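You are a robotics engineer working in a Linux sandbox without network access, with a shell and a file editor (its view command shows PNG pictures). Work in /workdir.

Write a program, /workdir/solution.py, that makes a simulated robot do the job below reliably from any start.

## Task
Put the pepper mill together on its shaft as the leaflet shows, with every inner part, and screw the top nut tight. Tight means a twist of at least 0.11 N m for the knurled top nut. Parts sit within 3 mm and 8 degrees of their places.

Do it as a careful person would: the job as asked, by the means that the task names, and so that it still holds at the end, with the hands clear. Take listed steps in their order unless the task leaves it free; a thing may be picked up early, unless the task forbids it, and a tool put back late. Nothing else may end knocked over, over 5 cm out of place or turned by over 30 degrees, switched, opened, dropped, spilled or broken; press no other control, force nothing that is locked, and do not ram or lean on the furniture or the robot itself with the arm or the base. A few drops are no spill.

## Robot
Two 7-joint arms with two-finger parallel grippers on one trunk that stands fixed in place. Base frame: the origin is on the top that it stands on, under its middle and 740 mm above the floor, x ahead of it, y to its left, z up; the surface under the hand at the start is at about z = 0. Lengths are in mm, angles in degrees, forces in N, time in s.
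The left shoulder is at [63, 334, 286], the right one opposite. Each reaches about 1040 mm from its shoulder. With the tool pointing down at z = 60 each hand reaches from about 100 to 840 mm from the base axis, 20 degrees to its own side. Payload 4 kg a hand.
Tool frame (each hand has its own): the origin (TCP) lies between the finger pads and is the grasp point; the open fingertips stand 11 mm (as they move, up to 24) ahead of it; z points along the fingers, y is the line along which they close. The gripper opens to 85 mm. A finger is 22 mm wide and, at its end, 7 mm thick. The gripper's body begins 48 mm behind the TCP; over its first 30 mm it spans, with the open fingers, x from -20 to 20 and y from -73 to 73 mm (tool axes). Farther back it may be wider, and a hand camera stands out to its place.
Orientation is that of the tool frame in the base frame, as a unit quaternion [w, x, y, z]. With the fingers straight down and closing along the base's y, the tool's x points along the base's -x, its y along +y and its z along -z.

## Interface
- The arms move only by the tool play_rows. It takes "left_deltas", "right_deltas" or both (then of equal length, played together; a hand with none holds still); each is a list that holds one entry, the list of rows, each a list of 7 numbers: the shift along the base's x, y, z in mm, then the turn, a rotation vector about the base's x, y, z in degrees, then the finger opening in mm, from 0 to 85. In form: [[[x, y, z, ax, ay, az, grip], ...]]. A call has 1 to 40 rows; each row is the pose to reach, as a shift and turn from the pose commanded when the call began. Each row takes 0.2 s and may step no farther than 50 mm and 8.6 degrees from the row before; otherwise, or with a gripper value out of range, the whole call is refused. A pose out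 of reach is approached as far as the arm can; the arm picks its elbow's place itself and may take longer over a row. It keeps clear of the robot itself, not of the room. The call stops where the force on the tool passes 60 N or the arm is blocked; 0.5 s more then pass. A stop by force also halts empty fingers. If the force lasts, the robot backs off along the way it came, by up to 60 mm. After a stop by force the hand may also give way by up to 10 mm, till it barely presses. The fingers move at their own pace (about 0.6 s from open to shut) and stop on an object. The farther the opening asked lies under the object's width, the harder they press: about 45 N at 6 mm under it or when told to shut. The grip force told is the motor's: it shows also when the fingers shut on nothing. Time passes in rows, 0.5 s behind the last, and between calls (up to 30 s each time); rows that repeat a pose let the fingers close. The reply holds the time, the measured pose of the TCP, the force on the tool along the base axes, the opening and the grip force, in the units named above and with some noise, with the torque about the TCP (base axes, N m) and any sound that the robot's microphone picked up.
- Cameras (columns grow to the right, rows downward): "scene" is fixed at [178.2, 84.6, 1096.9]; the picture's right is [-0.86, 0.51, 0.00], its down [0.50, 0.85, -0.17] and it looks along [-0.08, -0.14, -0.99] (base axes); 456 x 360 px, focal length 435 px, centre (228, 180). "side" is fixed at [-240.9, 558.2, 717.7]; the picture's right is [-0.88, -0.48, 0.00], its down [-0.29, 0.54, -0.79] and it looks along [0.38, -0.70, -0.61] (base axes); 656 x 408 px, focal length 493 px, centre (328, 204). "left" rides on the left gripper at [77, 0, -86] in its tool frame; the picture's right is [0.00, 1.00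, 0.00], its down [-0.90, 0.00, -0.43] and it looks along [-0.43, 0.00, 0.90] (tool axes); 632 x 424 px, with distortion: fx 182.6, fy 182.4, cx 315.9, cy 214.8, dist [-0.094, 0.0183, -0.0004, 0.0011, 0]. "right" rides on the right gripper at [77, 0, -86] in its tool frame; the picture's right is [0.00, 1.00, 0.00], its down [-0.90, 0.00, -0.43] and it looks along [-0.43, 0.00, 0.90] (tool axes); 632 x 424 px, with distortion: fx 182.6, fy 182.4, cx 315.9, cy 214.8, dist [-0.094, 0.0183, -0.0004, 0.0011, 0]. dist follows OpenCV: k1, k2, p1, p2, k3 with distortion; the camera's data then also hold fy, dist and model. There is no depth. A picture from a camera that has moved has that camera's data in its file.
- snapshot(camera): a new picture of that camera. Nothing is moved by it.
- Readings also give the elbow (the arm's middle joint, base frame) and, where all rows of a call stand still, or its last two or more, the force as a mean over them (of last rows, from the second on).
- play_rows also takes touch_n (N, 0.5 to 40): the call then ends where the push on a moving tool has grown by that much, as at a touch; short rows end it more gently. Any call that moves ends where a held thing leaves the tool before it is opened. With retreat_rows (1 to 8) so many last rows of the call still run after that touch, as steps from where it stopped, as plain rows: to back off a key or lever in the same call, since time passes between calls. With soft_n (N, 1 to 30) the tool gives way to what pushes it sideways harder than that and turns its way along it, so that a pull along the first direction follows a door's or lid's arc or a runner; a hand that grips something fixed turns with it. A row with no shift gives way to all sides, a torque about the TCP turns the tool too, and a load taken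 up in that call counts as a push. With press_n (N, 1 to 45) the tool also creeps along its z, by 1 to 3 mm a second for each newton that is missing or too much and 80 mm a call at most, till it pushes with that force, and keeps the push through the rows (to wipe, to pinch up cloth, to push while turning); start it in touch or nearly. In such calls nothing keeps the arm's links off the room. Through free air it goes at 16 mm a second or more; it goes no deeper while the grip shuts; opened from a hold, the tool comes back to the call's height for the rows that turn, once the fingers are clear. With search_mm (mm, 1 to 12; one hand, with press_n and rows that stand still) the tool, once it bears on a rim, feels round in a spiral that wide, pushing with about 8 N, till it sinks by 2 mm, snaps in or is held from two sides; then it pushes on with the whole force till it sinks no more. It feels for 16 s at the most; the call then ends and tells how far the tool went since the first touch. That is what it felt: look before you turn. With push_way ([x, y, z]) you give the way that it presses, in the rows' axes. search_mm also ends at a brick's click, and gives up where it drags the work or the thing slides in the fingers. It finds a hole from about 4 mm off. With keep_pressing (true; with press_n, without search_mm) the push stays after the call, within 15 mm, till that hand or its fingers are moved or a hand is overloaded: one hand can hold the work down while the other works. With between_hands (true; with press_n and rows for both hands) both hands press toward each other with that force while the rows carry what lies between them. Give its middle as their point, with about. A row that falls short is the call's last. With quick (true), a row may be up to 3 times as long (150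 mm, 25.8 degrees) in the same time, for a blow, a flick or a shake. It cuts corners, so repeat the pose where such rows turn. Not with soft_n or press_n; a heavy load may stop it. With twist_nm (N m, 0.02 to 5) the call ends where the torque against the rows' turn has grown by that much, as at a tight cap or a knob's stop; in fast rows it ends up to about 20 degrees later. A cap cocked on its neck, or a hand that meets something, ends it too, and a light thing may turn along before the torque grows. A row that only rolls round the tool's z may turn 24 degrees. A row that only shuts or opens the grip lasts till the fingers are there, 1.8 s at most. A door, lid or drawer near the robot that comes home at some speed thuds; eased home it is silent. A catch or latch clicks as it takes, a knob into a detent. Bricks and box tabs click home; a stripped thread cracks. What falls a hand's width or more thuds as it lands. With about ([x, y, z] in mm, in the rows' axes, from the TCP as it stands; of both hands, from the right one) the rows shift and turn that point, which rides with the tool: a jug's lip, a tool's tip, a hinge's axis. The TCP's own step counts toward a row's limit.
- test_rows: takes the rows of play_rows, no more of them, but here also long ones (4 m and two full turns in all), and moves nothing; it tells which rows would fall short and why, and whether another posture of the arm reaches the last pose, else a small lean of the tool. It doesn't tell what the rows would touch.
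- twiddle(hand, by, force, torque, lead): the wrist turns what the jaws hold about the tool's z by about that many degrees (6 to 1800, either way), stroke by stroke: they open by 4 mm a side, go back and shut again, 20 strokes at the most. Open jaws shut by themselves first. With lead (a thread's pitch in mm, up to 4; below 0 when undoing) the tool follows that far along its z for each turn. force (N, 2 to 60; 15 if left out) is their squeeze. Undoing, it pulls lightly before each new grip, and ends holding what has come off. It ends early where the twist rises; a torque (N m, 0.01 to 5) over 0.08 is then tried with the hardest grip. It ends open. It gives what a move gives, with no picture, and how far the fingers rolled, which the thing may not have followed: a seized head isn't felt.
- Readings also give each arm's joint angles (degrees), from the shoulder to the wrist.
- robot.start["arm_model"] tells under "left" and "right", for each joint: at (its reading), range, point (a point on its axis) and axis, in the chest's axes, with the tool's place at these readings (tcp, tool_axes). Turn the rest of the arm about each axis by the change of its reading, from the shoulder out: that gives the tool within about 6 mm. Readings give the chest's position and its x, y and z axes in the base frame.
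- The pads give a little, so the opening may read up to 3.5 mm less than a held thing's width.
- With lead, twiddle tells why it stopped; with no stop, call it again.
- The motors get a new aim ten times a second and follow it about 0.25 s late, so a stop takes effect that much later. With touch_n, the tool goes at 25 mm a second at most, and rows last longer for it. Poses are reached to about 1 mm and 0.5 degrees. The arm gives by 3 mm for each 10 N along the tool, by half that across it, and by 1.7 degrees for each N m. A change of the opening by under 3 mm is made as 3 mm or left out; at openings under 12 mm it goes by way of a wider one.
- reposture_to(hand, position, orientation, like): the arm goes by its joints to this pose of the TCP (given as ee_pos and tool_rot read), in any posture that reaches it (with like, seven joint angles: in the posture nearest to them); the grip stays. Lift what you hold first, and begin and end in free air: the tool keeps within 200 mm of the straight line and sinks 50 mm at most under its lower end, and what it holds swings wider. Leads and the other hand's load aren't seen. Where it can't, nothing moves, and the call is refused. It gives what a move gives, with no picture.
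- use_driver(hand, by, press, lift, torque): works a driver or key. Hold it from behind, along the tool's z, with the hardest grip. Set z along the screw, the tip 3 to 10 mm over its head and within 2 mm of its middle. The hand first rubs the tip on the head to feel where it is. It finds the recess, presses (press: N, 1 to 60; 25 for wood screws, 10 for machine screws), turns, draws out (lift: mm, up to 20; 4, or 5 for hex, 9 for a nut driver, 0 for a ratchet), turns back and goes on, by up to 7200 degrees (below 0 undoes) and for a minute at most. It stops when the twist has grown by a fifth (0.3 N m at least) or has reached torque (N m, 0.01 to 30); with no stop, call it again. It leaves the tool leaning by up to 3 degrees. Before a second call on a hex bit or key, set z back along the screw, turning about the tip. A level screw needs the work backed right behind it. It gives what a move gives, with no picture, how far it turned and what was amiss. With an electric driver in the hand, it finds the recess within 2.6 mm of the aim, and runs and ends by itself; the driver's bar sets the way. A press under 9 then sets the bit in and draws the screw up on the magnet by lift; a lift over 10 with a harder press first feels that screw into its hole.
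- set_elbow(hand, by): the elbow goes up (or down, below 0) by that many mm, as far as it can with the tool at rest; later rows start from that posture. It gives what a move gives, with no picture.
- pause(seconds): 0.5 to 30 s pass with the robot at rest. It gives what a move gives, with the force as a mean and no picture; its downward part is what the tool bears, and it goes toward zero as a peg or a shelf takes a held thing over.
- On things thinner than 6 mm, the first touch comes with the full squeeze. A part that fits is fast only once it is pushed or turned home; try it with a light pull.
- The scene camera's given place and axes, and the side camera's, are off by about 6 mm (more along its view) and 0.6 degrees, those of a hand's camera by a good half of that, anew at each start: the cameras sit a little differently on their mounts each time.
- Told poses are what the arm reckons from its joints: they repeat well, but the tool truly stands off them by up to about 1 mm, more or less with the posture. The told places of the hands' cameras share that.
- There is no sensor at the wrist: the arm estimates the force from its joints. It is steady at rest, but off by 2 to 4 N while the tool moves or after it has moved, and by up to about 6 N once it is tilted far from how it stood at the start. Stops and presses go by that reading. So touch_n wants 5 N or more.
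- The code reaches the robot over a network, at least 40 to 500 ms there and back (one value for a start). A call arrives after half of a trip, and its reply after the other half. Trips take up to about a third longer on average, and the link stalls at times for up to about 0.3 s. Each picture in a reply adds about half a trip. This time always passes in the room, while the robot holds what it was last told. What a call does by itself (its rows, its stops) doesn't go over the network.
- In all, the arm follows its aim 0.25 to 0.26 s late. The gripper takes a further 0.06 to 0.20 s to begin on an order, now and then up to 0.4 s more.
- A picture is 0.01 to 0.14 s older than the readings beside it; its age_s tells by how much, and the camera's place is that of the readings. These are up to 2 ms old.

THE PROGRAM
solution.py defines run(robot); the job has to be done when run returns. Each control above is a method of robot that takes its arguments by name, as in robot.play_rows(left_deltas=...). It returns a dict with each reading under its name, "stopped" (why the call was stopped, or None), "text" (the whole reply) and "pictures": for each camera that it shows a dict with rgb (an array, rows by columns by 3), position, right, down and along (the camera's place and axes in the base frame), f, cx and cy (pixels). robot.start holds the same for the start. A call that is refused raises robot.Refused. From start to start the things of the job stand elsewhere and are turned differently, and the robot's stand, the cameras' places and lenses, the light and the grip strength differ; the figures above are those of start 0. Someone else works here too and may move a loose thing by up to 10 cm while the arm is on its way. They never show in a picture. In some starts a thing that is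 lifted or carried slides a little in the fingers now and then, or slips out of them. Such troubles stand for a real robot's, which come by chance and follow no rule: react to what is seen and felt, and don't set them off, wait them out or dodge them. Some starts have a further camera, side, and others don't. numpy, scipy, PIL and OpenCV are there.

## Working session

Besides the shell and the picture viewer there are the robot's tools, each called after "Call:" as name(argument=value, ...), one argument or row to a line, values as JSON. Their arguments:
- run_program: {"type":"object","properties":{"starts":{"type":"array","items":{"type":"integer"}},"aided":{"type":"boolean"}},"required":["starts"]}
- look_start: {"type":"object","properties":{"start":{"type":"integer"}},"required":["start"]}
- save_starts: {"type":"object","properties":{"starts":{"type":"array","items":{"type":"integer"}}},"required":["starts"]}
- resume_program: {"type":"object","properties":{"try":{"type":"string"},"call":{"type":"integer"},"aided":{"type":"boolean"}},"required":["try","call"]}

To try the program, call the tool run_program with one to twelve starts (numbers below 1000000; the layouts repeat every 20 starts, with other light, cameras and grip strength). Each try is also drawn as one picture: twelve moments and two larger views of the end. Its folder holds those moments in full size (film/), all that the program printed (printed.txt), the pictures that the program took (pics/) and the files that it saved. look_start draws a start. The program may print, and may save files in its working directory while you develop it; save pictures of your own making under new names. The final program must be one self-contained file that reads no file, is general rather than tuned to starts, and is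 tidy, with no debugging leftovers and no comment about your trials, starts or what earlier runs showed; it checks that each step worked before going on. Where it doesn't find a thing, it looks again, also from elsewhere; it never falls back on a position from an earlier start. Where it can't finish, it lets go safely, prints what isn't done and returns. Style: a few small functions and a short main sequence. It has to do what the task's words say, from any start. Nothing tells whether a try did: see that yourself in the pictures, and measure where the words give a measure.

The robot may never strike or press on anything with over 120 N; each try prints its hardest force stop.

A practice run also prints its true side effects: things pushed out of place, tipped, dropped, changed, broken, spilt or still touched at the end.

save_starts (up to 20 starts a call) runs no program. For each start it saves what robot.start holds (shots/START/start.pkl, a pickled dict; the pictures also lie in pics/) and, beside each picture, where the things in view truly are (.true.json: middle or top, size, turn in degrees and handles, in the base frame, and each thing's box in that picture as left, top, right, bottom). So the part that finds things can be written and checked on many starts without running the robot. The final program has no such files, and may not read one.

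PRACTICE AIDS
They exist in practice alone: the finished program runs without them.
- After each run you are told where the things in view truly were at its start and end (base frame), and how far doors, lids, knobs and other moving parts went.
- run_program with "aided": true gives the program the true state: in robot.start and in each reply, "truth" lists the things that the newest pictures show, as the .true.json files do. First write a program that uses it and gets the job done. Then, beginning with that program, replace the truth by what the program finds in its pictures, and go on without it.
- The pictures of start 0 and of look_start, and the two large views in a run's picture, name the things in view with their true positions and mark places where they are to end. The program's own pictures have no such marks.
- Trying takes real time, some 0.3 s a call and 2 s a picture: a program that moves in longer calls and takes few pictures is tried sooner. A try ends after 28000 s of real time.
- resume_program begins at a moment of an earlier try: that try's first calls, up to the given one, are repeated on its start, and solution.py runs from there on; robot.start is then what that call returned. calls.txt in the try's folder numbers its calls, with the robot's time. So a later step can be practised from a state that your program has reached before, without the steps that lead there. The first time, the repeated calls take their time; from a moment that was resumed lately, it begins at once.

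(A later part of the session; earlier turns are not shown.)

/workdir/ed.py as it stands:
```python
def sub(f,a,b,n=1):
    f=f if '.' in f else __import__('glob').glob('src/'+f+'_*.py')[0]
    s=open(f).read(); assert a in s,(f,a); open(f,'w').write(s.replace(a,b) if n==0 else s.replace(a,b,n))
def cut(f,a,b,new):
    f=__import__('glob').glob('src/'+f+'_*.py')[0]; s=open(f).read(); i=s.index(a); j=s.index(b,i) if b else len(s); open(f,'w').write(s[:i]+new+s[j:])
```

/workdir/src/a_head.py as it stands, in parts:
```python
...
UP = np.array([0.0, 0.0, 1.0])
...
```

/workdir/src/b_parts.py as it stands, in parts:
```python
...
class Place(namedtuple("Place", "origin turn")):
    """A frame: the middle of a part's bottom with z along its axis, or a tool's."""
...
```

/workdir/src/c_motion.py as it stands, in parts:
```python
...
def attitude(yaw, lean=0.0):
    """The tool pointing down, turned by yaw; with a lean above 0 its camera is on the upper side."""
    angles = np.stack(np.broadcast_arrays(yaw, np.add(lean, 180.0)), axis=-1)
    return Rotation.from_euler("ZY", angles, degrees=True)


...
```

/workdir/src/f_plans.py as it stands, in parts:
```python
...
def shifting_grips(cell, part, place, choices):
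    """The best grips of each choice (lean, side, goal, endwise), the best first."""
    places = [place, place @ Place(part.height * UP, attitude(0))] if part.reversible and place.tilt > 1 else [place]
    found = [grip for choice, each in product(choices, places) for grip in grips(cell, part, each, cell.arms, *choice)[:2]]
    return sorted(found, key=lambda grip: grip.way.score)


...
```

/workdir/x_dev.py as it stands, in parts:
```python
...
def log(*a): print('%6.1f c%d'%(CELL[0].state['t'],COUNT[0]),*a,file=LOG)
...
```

Call:
run_program(
  starts=[24,25,28,30],
  aided=true,
)

```text
start 24: the program crashed; ended at 540 s after 209 calls; force stops 0; side effects: none; picture: runs/023_start24/film.png
truly, at the start (base frame, mm): pepper mill foot middle [254.0, -192.0, 80.0], turned 162.0 degrees; grinding cone middle [113.0, 49.0, 8.0], turned -36.0 degrees; grinding ring middle [333.0, -320.0, 9.0], turned 136.0 degrees; mill spring middle [274.0, 369.0, 9.0], turned -81.0 degrees; mill body middle [236.0, -86.0, 46.0], turned -117.0 degrees; maple collar middle [293.0, 38.0, 5.0], turned -116.0 degrees; guide bush middle [131.0, -129.0, 9.0], turned 47.0 degrees; drive disc middle [141.0, 306.0, 5.0], turned 44.0 degrees; mill head middle [94.0, 175.0, 20.0], turned -92.0 degrees; brass collet middle [181.0, -14.0, 4.0], turned 110.0 degrees; knurled top nut middle [320.0, -172.0, 9.0], turned 19.0 degrees; leaflet middle [467.0, -61.0, 133.0], turned -90.0 degrees; blackwood handle middle [300.0, -690.0, 40.0], turned 90.0 degrees; padauk handle middle [210.0, -690.0, 40.0], turned 90.0 degrees; purpleheart handle middle [300.0, -780.0, 40.0], turned 90.0 degrees; boxwood handle middle [210.0, -780.0, 40.0], turned 90.0 degrees
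truly, at the end (base frame, mm): pepper mill foot middle [254.0, -192.0, 80.0], turned 162.0 degrees; grinding cone middle [113.0, 49.0, 8.0], turned -36.0 degrees; grinding ring middle [333.0, -320.0, 9.0], turned 136.0 degrees; mill spring middle [274.0, 369.0, 9.0], turned -81.0 degrees; mill body middle [236.0, -86.0, 46.0], turned -117.0 degrees; maple collar middle [293.0, 38.0, 5.0], turned -116.0 degrees; guide bush middle [131.0, -129.0, 9.0], turned 47.0 degrees; drive disc middle [141.0, 306.0, 5.0], turned 44.0 degrees; mill head middle [94.0, 175.0, 20.0], turned -92.0 degrees; brass collet middle [201.0, 4.0, 4.0], turned 155.0 degrees; knurled top nut middle [320.0, -172.0, 9.0], turned 19.0 degrees; leaflet middle [467.0, -61.0, 133.0], turned -90.0 degrees; walnut spindle middle [260.0, 555.0, 57.0], turned 90.0 degrees; acorn finial middle [70.0, 535.0, 12.0], turned 90.0 degrees; drilled spindle block middle [260.0, 630.0, 10.0], turned -90.0 degrees
Traceback (most recent call last):
  File "solution.py", line 1511, in run
    else: drop(part); dropped=True
          ~~~~^^^^^^
  File "solution.py", line 1496, in drop
    take(cell,plan_shift(cell,part)); arm=cell.carrier; spots=free_spots(cell,part)
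              ~~~~~~~~~~^^^^^^^^^^^
  File "solution.py", line 902, in plan_shift
    for grip in turning_grips(cell, part, place) + shifting_grips(cell, part, place, plain):
                ~~~~~~~~~~~~~^^^^^^^^^^^^^^^^^^^
  File "solution.py", line 880, in turning_grips
    return [grip for grip in shifting_grips(cell, part, place, choices) if grip.way.score < 1.4 * EASY]
                             ~~~~~~~~~~~~~~^^^^^^^^^^^^^^^^^^^^^^^^^^^^
  File "solution.py", line 868, in shifting_grips
    places = [place] + [place @ Place(part.height * UP, attitude(0))] * (part.reversible and place.tilt > 1)
                       ~~~~~~~~~~~~~~~~~~~~~~~~~~~~~~~~~~~~~~~~~~~~~~~^~~~~~~~~~~~~~~~~~~~~~~~~~~~~~~~~~~~~~
TypeError: can't multiply sequence by non-int of type 'numpy.bool'

start 25: the program crashed; ended at 922 s after 367 calls; force stops 0; side effects: none; picture: runs/023_start25/film.png
truly, at the start (base frame, mm): pepper mill foot middle [220.0, 263.0, 80.0], turned 19.0 degrees; grinding cone middle [319.0, 77.0, 8.0], turned 29.0 degrees; grinding ring middle [14.0, 159.0, 9.0], turned -140.0 degrees; mill spring middle [207.0, 143.0, 9.0], turned -178.0 degrees; mill body middle [310.0, -276.0, 46.0], turned 112.0 degrees; maple collar middle [140.0, 132.0, 5.0], turned 97.0 degrees; guide bush middle [263.0, -29.0, 9.0], turned -66.0 degrees; drive disc middle [120.0, 217.0, 5.0], turned 36.0 degrees; mill head middle [203.0, 352.0, 20.0], turned -178.0 degrees; brass collet middle [271.0, 42.0, 4.0], turned 106.0 degrees; knurled top nut middle [45.0, -70.0, 9.0], turned -142.0 degrees; leaflet middle [487.0, 17.0, 133.0], turned -99.0 degrees; walnut spindle middle [260.0, 555.0, 57.0], turned 90.0 degrees; walnut spindle middle [260.0,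 605.0, 57.0], turned 90.0 degrees; walnut spindle middle [260.0, 655.0, 57.0], turned 90.0 degrees; walnut spindle middle [260.0, 705.0, 57.0], turned 90.0 degrees
truly, at the end (base frame, mm): pepper mill foot middle [220.0, 263.0, 80.0], turned 19.0 degrees; grinding cone middle [263.0, 50.0, 8.0], turned 2.0 degrees; grinding ring middle [14.0, 159.0, 9.0], turned -140.0 degrees; mill spring middle [207.0, 143.0, 9.0], turned -178.0 degrees; mill body middle [310.0, -276.0, 46.0], turned 112.0 degrees; maple collar middle [140.0, 132.0, 5.0], turned 97.0 degrees; guide bush middle [263.0, -29.0, 9.0], turned -66.0 degrees; drive disc middle [186.0, 42.0, 5.0], turned 0.0 degrees; mill head middle [203.0, 352.0, 20.0], turned -178.0 degrees; brass collet middle [134.0, -110.0, 4.0], turned -138.0 degrees; knurled top nut middle [129.0, -210.0, 9.0], turned 160.0 degrees; padauk handle middle [210.0, -690.0, 40.0], turned 90.0 degrees; boxwood handle middle [210.0, -780.0, 40.0], turned 90.0 degrees; blackwood handle middle [300.0, -690.0, 40.0], turned 90.0 degrees
Traceback (most recent call last):
  File "solution.py", line 1511, in run
    else: drop(part); dropped=True
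          ~~~~^^^^^^
  File "solution.py", line 1496, in drop
    take(cell,plan_shift(cell,part)); arm=cell.carrier; spots=free_spots(cell,part)
              ~~~~~~~~~~^^^^^^^^^^^
  File "solution.py", line 902, in plan_shift
    for grip in turning_grips(cell, part, place) + shifting_grips(cell, part, place, plain):
                ~~~~~~~~~~~~~^^^^^^^^^^^^^^^^^^^
  File "solution.py", line 880, in turning_grips
    return [grip for grip in shifting_grips(cell, part, place, choices) if grip.way.score < 1.4 * EASY]
                             ~~~~~~~~~~~~~~^^^^^^^^^^^^^^^^^^^^^^^^^^^^
  File "solution.py", line 868, in shifting_grips
    places = [place] + [place @ Place(part.height * UP, attitude(0))] * (part.reversible and place.tilt > 1)
                       ~~~~~~~~~~~~~~~~~~~~~~~~~~~~~~~~~~~~~~~~~~~~~~~^~~~~~~~~~~~~~~~~~~~~~~~~~~~~~~~~~~~~~
TypeError: can't multiply sequence by non-int of type 'numpy.bool'

start 28: the program crashed; ended at 610 s after 221 calls; force stops 0; side effects: none; picture: runs/023_start28/film.png
truly, at the start (base frame, mm): pepper mill foot middle [192.0, -182.0, 80.0], turned 111.0 degrees; grinding cone middle [98.0, 409.0, 8.0], turned 141.0 degrees; grinding ring middle [203.0, -51.0, 9.0], turned 84.0 degrees; mill spring middle [154.0, 53.0, 9.0], turned 92.0 degrees; mill body middle [307.0, -48.0, 46.0], turned -162.0 degrees; maple collar middle [264.0, 71.0, 5.0], turned 10.0 degrees; guide bush middle [222.0, -253.0, 9.0], turned 153.0 degrees; drive disc middle [233.0, 153.0, 5.0], turned -131.0 degrees; mill head middle [104.0, 115.0, 20.0], turned 82.0 degrees; brass collet middle [101.0, -186.0, 4.0], turned 95.0 degrees; knurled top nut middle [101.0, -254.0, 9.0], turned 49.0 degrees; leaflet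 middle [500.0, -36.0, 133.0], turned -91.0 degrees; blackwood handle middle [300.0, -690.0, 40.0], turned 90.0 degrees; padauk handle middle [210.0, -690.0, 40.0], turned 90.0 degrees; purpleheart handle middle [300.0, -780.0, 40.0], turned 90.0 degrees; boxwood handle middle [210.0, -780.0, 40.0], turned 90.0 degrees
truly, at the end (base frame, mm): pepper mill foot middle [192.0, -182.0, 80.0], turned 111.0 degrees; grinding cone middle [98.0, 409.0, 8.0], turned 141.0 degrees; grinding ring middle [203.0, -51.0, 9.0], turned 84.0 degrees; mill spring middle [154.0, 53.0, 9.0], turned 92.0 degrees; mill body middle [307.0, -48.0, 46.0], turned -162.0 degrees; maple collar middle [264.0, 71.0, 5.0], turned 10.0 degrees; guide bush middle [222.0, -253.0, 9.0], turned 153.0 degrees; drive disc middle [172.0, 141.0, 5.0], turned -133.0 degrees; mill head middle [104.0, 115.0, 20.0], turned 82.0 degrees; brass collet middle [248.0, -52.0, 4.0], turned -153.0 degrees; knurled top nut middle [101.0, -254.0, 9.0], turned 49.0 degrees; leaflet middle [500.0, -36.0, 133.0], turned -91.0 degrees; walnut spindle middle [260.0, 605.0, 57.0], turned 90.0 degrees; walnut spindle middle [260.0, 655.0, 57.0], turned 90.0 degrees; walnut spindle middle [260.0, 555.0, 57.0], turned 90.0 degrees; acorn finial middle [70.0, 645.0, 12.0], turned 90.0 degrees
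Traceback (most recent call last):
  File "solution.py", line 1511, in run
    else: drop(part); dropped=True
          ~~~~^^^^^^
  File "solution.py", line 1496, in drop
    take(cell,plan_shift(cell,part)); arm=cell.carrier; spots=free_spots(cell,part)
              ~~~~~~~~~~^^^^^^^^^^^
  File "solution.py", line 902, in plan_shift
    for grip in turning_grips(cell, part, place) + shifting_grips(cell, part, place, plain):
                ~~~~~~~~~~~~~^^^^^^^^^^^^^^^^^^^
  File "solution.py", line 880, in turning_grips
    return [grip for grip in shifting_grips(cell, part, place, choices) if grip.way.score < 1.4 * EASY]
                             ~~~~~~~~~~~~~~^^^^^^^^^^^^^^^^^^^^^^^^^^^^
  File "solution.py", line 868, in shifting_grips
    places = [place] + [place @ Place(part.height * UP, attitude(0))] * (part.reversible and place.tilt > 1)
                       ~~~~~~~~~~~~~~~~~~~~~~~~~~~~~~~~~~~~~~~~~~~~~~~^~~~~~~~~~~~~~~~~~~~~~~~~~~~~~~~~~~~~~
TypeError: can't multiply sequence by non-int of type 'numpy.bool'

start 30: the program crashed; ended at 177 s after 66 calls; force stops 0; side effects: none; picture: runs/023_start30/film.png
truly, at the start (base frame, mm): pepper mill foot middle [216.0, 270.0, 80.0], turned 69.0 degrees; grinding cone middle [187.0, -28.0, 8.0], turned 107.0 degrees; grinding ring middle [192.0, -256.0, 9.0], turned -60.0 degrees; mill spring middle [210.0, -72.0, 9.0], turned 78.0 degrees; mill body middle [296.0, -207.0, 46.0], turned 108.0 degrees; maple collar middle [80.0, 204.0, 5.0], turned -34.0 degrees; guide bush middle [161.0, -85.0, 9.0], turned -164.0 degrees; drive disc middle [218.0, 76.0, 5.0], turned 44.0 degrees; mill head middle [140.0, 50.0, 20.0], turned 154.0 degrees; brass collet middle [341.0,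 -69.0, 4.0], turned -11.0 degrees; knurled top nut middle [172.0, -137.0, 9.0], turned -64.0 degrees; leaflet middle [494.0, -43.0, 133.0], turned -86.0 degrees
truly, at the end (base frame, mm): pepper mill foot middle [216.0, 270.0, 80.0], turned 69.0 degrees; grinding cone middle [181.0, -34.0, 8.0], turned 106.0 degrees; grinding ring middle [192.0, -256.0, 9.0], turned -60.0 degrees; mill spring middle [210.0, -72.0, 9.0], turned 78.0 degrees; mill body middle [296.0, -207.0, 46.0], turned 108.0 degrees; maple collar middle [80.0, 204.0, 5.0], turned -34.0 degrees; guide bush middle [161.0, -85.0, 9.0], turned -164.0 degrees; drive disc middle [218.0, 76.0, 5.0], turned 44.0 degrees; mill head middle [140.0, 50.0, 20.0], turned 154.0 degrees; brass collet middle [197.0, -4.0, 4.0], turned 23.0 degrees; knurled top nut middle [172.0, -137.0, 9.0], turned -64.0 degrees; leaflet middle [494.0, -43.0, 133.0], turned -86.0 degrees; walnut spindle middle [260.0, 655.0, 57.0], turned 90.0 degrees; walnut spindle middle [260.0, 605.0, 57.0], turned 90.0 degrees; walnut spindle middle [260.0, 555.0, 57.0], turned 90.0 degrees; acorn finial middle [140.0, 595.0, 12.0], turned 90.0 degrees
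Traceback (most recent call last):
  File "solution.py", line 1511, in run
    else: drop(part); dropped=True
          ~~~~^^^^^^
  File "solution.py", line 1496, in drop
    take(cell,plan_shift(cell,part)); arm=cell.carrier; spots=free_spots(cell,part)
              ~~~~~~~~~~^^^^^^^^^^^
  File "solution.py", line 902, in plan_shift
    for grip in turning_grips(cell, part, place) + shifting_grips(cell, part, place, plain):
                ~~~~~~~~~~~~~^^^^^^^^^^^^^^^^^^^
  File "solution.py", line 880, in turning_grips
    return [grip for grip in shifting_grips(cell, part, place, choices) if grip.way.score < 1.4 * EASY]
                             ~~~~~~~~~~~~~~^^^^^^^^^^^^^^^^^^^^^^^^^^^^
  File "solution.py", line 868, in shifting_grips
    places = [place] + [place @ Place(part.height * UP, attitude(0))] * (part.reversible and place.tilt > 1)
                       ~~~~~~~~~~~~~~~~~~~~~~~~~~~~~~~~~~~~~~~~~~~~~~~^~~~~~~~~~~~~~~~~~~~~~~~~~~~~~~~~~~~~~
TypeError: can't multiply sequence by non-int of type 'numpy.bool'
```

```bash
cd /workdir; python3 - <<'E'
from ed import *
sub('f','''    places = [place] + [place @ Place(part.height * UP, attitude(0))] * (part.reversible and place.tilt > 1)
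''','''    places = [place, place @ Place(part.height * UP, attitude(0))] if part.reversible and place.tilt > 1 else [place]
''')
E
cat > sm.sh <<'E'
# compact summary of a log
grep -E " take | examine | search |DROP| T | TT |RESULT|GIVE|grasp|TROUBLE|END|LAY" runs/$1/log.txt | sed -E 's/^ *([0-9]+)\.[0-9] c[0-9]+ +/\1 /; s/ +/ /g; s/score /s/; s/ at \[[^]]*\]//; s/true //; s/ True//; s/[0-9]+ grasp [0-9]+ reads/|/; s/array//; s/(examine [a-z]+) \[[^]]*\]/\1/; s/\.0?([] ,])/\1/g; s/^[0-9]+ T .*//;s/search \[[^]]*\]/search/; s/(\[ ?-?[0-9]+)\.[0-9]/\1/g' | awk '/^\|/{printf " %s",$0;next}{printf "\n%s",$0}' | cut -c1-170 | grep -v "^[0-9]* *$"
E
for s in 24 25 28 30; do sh sm.sh 023_start$s; done
```

```text
113 take collet right s16 lean 0 tilt 0 -> put 0 flaw 3.8 | 21.6 40.6
155 DROP collet from z 77 tilt 30
159 search [215 -1.2 76.7]
179 examine collet tilt 180 -> (([217, -13 , 4 ]), 180, 0) q 1.28 [collet [181 -14 4] z0 tilt 0 yaw 110 old]
179 take collet right s34 lean 30 tilt 180 -> put -90 flaw 13.8 | 22.1 40.3
205 TROUBLE in put_down : the collet slipped out of the fingers
205 search [211 72.6 215.4]
231 examine collet tilt 180 -> (([344, 167.1, 4 ]), 180, 0) q 0.61 [collet [345 167 4] z0 tilt 0 yaw 113]
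231 take collet right s34 lean 30 tilt 180 -> put -90 flaw 13.8 | 21.6 40.2
282 search [218 132 17.4]
325 examine collet tilt 180 -> (([223, 111 , 4 ]), 180, 0) q 0.74 [collet [224 113 4] z0 tilt 180 yaw -39]
325 take collet left s33 lean 30 tilt 180 -> put -90 flaw 13.8 | 21.6 40.2
373 search [201 48.4 18 ]
437 examine collet tilt 90 -> (([200, 43.8, 10.5]), 90, -120) q 2.52 [collet [201 44 11] z0 tilt 90 yaw 149]
437 take collet left s18 lean 0 tilt 90 -> put -30 flaw 0.1 | 21.3 39.9
495 search [201 0.8 5.2]
539 examine collet tilt 0 -> (([200 , 3.2, 4 ]), 0, 0) q 1.04 [collet [201 4 4] z0 tilt 0 yaw 155]
539 RESULT collet steps 14 [collet [201 4 4] z0 tilt 0 yaw 155]
117 take collet left s16 lean 0 tilt 0 -> put 0 flaw 3.8 | 22.1 26.2
163 DROP collet from z 69 tilt 30
167 search [227 44.5 68.7]
192 examine collet tilt 180 -> (([222, 41.3, 4 ]), 180, 0) q 0.99 [collet [223 41 4] z0 tilt 180 yaw 122]
192 take collet left s34 lean 30 tilt 180 -> put -90 flaw 13.8 | 22.1 25.3
243 search [201 33.4 18.9]
290 examine collet tilt 90 -> (([208, 26.7, 10.5]), 90, -120) q 2.78 [collet [208 27 11] z-4 tilt 90 yaw -31]
290 take collet left s20 lean 0 tilt 90 -> put -30 flaw 0.1 | 21.1 24.1
353 search [185 1 6.2]
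394 examine collet tilt 0 -> (([186, 1.6, 4 ]), 0, 0) q 1.19 [collet [186 1 4] z0 tilt 0 yaw -60]
394 RESULT collet steps 8 [collet [186 1 4] z0 tilt 0 yaw -60]
394 take disc right s14 lean 0 tilt 0 -> put 0 flaw 3.4 | 29.5 19.5
419 DROP disc from z 81 tilt 40
422 search [242 59.5 80.7]
446 examine disc tilt 0 -> (([186, 41.4, 4.5]), 0, 0) q 1.37 [disc [186 42 5] z0 tilt 0 yaw 0]
446 RESULT disc steps 2 [disc [186 42 5] z0 tilt 0 yaw 0]
446 take cone right s15 lean 0 tilt 0 -> put 0 flaw 4.4 | 21.6 19.0
475 DROP cone from z 118 tilt 40
479 search [255 42.2 118.3]
519 examine cone tilt 180 -> (([203, 12.6, 8 ]), 180, 0) q 1.54 [cone [203 12 8] z0 tilt 180 yaw -150]
519 take cone right s58 lean 45 tilt 180 -> put 180 flaw 0.1 | 22.1 25.4
560 search [260 46 16.1]
594 examine cone tilt 180 -> (([259 , 45.4, 8 ]), 180, 0) q 1.48 [cone [203 12 8] z0 tilt 180 yaw -150 old]
594 take cone left s20 lean 30 tilt 180 -> put -90 flaw 0.4 | 22.1 22.5
645 search [262 53.2 12.1]
702 examine cone tilt 90 -> (([256, 47.3, 11 ]), 90, -105) q 2.77 [cone [257 47 11] z-3 tilt 90 yaw -14]
702 take cone left s18 lean 0 tilt 90 -> put -30 flaw 0.1 | 22.1 21.7
751 search [261 48.6 6.1]
807 examine cone tilt 0 -> (([262, 50.2, 8 ]), 0, 0) q 1.53 [cone [263 50 8] z0 tilt 0 yaw 2]
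807 RESULT cone steps 11 [cone [263 50 8] z0 tilt 0 yaw 2]
807 take nut left s21 lean 15 tilt 0 -> put 0 flaw 3.1 | 20.9 21.5
835 DROP nut from z 112 tilt 37
839 search [197 -78.9 112.5]
863 examine nut tilt 0 -> (([ 128, -208.6, 9 ]), 0, 0) q 0.79 [nut [ 129 -210 9] z0 tilt 0 yaw 160]
863 RESULT nut steps 2 [nut [ 129 -210 9] z0 tilt 0 yaw 160]
863 take collet left s15 lean 0 tilt 0 -> put 0 flaw 3.8 | 22.1 25.0
893 DROP collet from z 95 tilt 30
897 search [182 -45.2 95.2]
921 examine collet tilt 0 -> (([ 133, -110.1, 4 ]), 0, 0) q 1.21 [collet [ 134 -110 4] z0 tilt 0 yaw -138]
921 RESULT collet steps 2 [collet [ 134 -110 4] z0 tilt 0 yaw -138]
121 take collet left s17 lean 0 tilt 0 -> put 0 flaw 3.8 | 21.6 24.2
177 search [247 0.8 186.4]
204 examine collet tilt 180 -> (([299, 35.1, 4 ]), 180, 0) q 0.98 [collet [300 37 4] z0 tilt 180 yaw -76]
204 take collet right s40 lean 30 tilt 180 -> put -90 flaw 13.8 | 21.3 24.1
262 search [142 -17.4 18.1]
320 examine collet tilt 180 -> (([127, -5.5, 4 ]), 180, 0) q 0.61 [collet [300 37 4] z0 tilt 180 yaw -76 old]
320 take collet right s33 lean 30 tilt 180 -> put -90 flaw 13.8 | 22.1 25.6
368 search [142 -17.2 17.9]
419 examine collet tilt 90 -> (([139, -17.3, 10.5]), 90, 134) q 2.07 [collet [139 -16 11] z0 tilt 90 yaw 45]
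419 take collet right s22 lean 0 tilt 90 -> put 50 flaw 0.0 | 21.3 23.9
468 search [244 2.9 8.9]
501 examine collet tilt 0 -> (([243, 2.6, 4 ]), 0, 0) q 0.26 [collet [244 4 4] z0 tilt 0 yaw -75]
501 take collet right s15 lean 0 tilt 0 -> put 0 flaw 3.8 | 21.3 24.9
539 DROP collet from z 79 tilt 40
542 search [244 -3.5 78.8]
570 examine collet tilt 0 -> (([246, -52.1, 4 ]), 0, 0) q 1.21 [collet [248 -52 4] z0 tilt 0 yaw -153]
609 examine disc tilt 0 -> (([172, 140.2, 4.5]), 0, 0) q 1.58 [disc [172 141 5] z0 tilt 0 yaw -133]
609 RESULT collet steps 13 [collet [248 -52 4] z0 tilt 0 yaw -153]
101 take collet left s16 lean 0 tilt 0 -> put 0 flaw 3.8 | 22.1 25.0
142 DROP collet from z 89 tilt 30
145 search [242 -1 89.5]
176 examine collet tilt 0 -> (([198 , -5.1, 4 ]), 0, 0) q 1.18 [collet [197 -4 4] z0 tilt 0 yaw 23]
176 RESULT collet steps 2 [collet [197 -4 4] z0 tilt 0 yaw 23]
```

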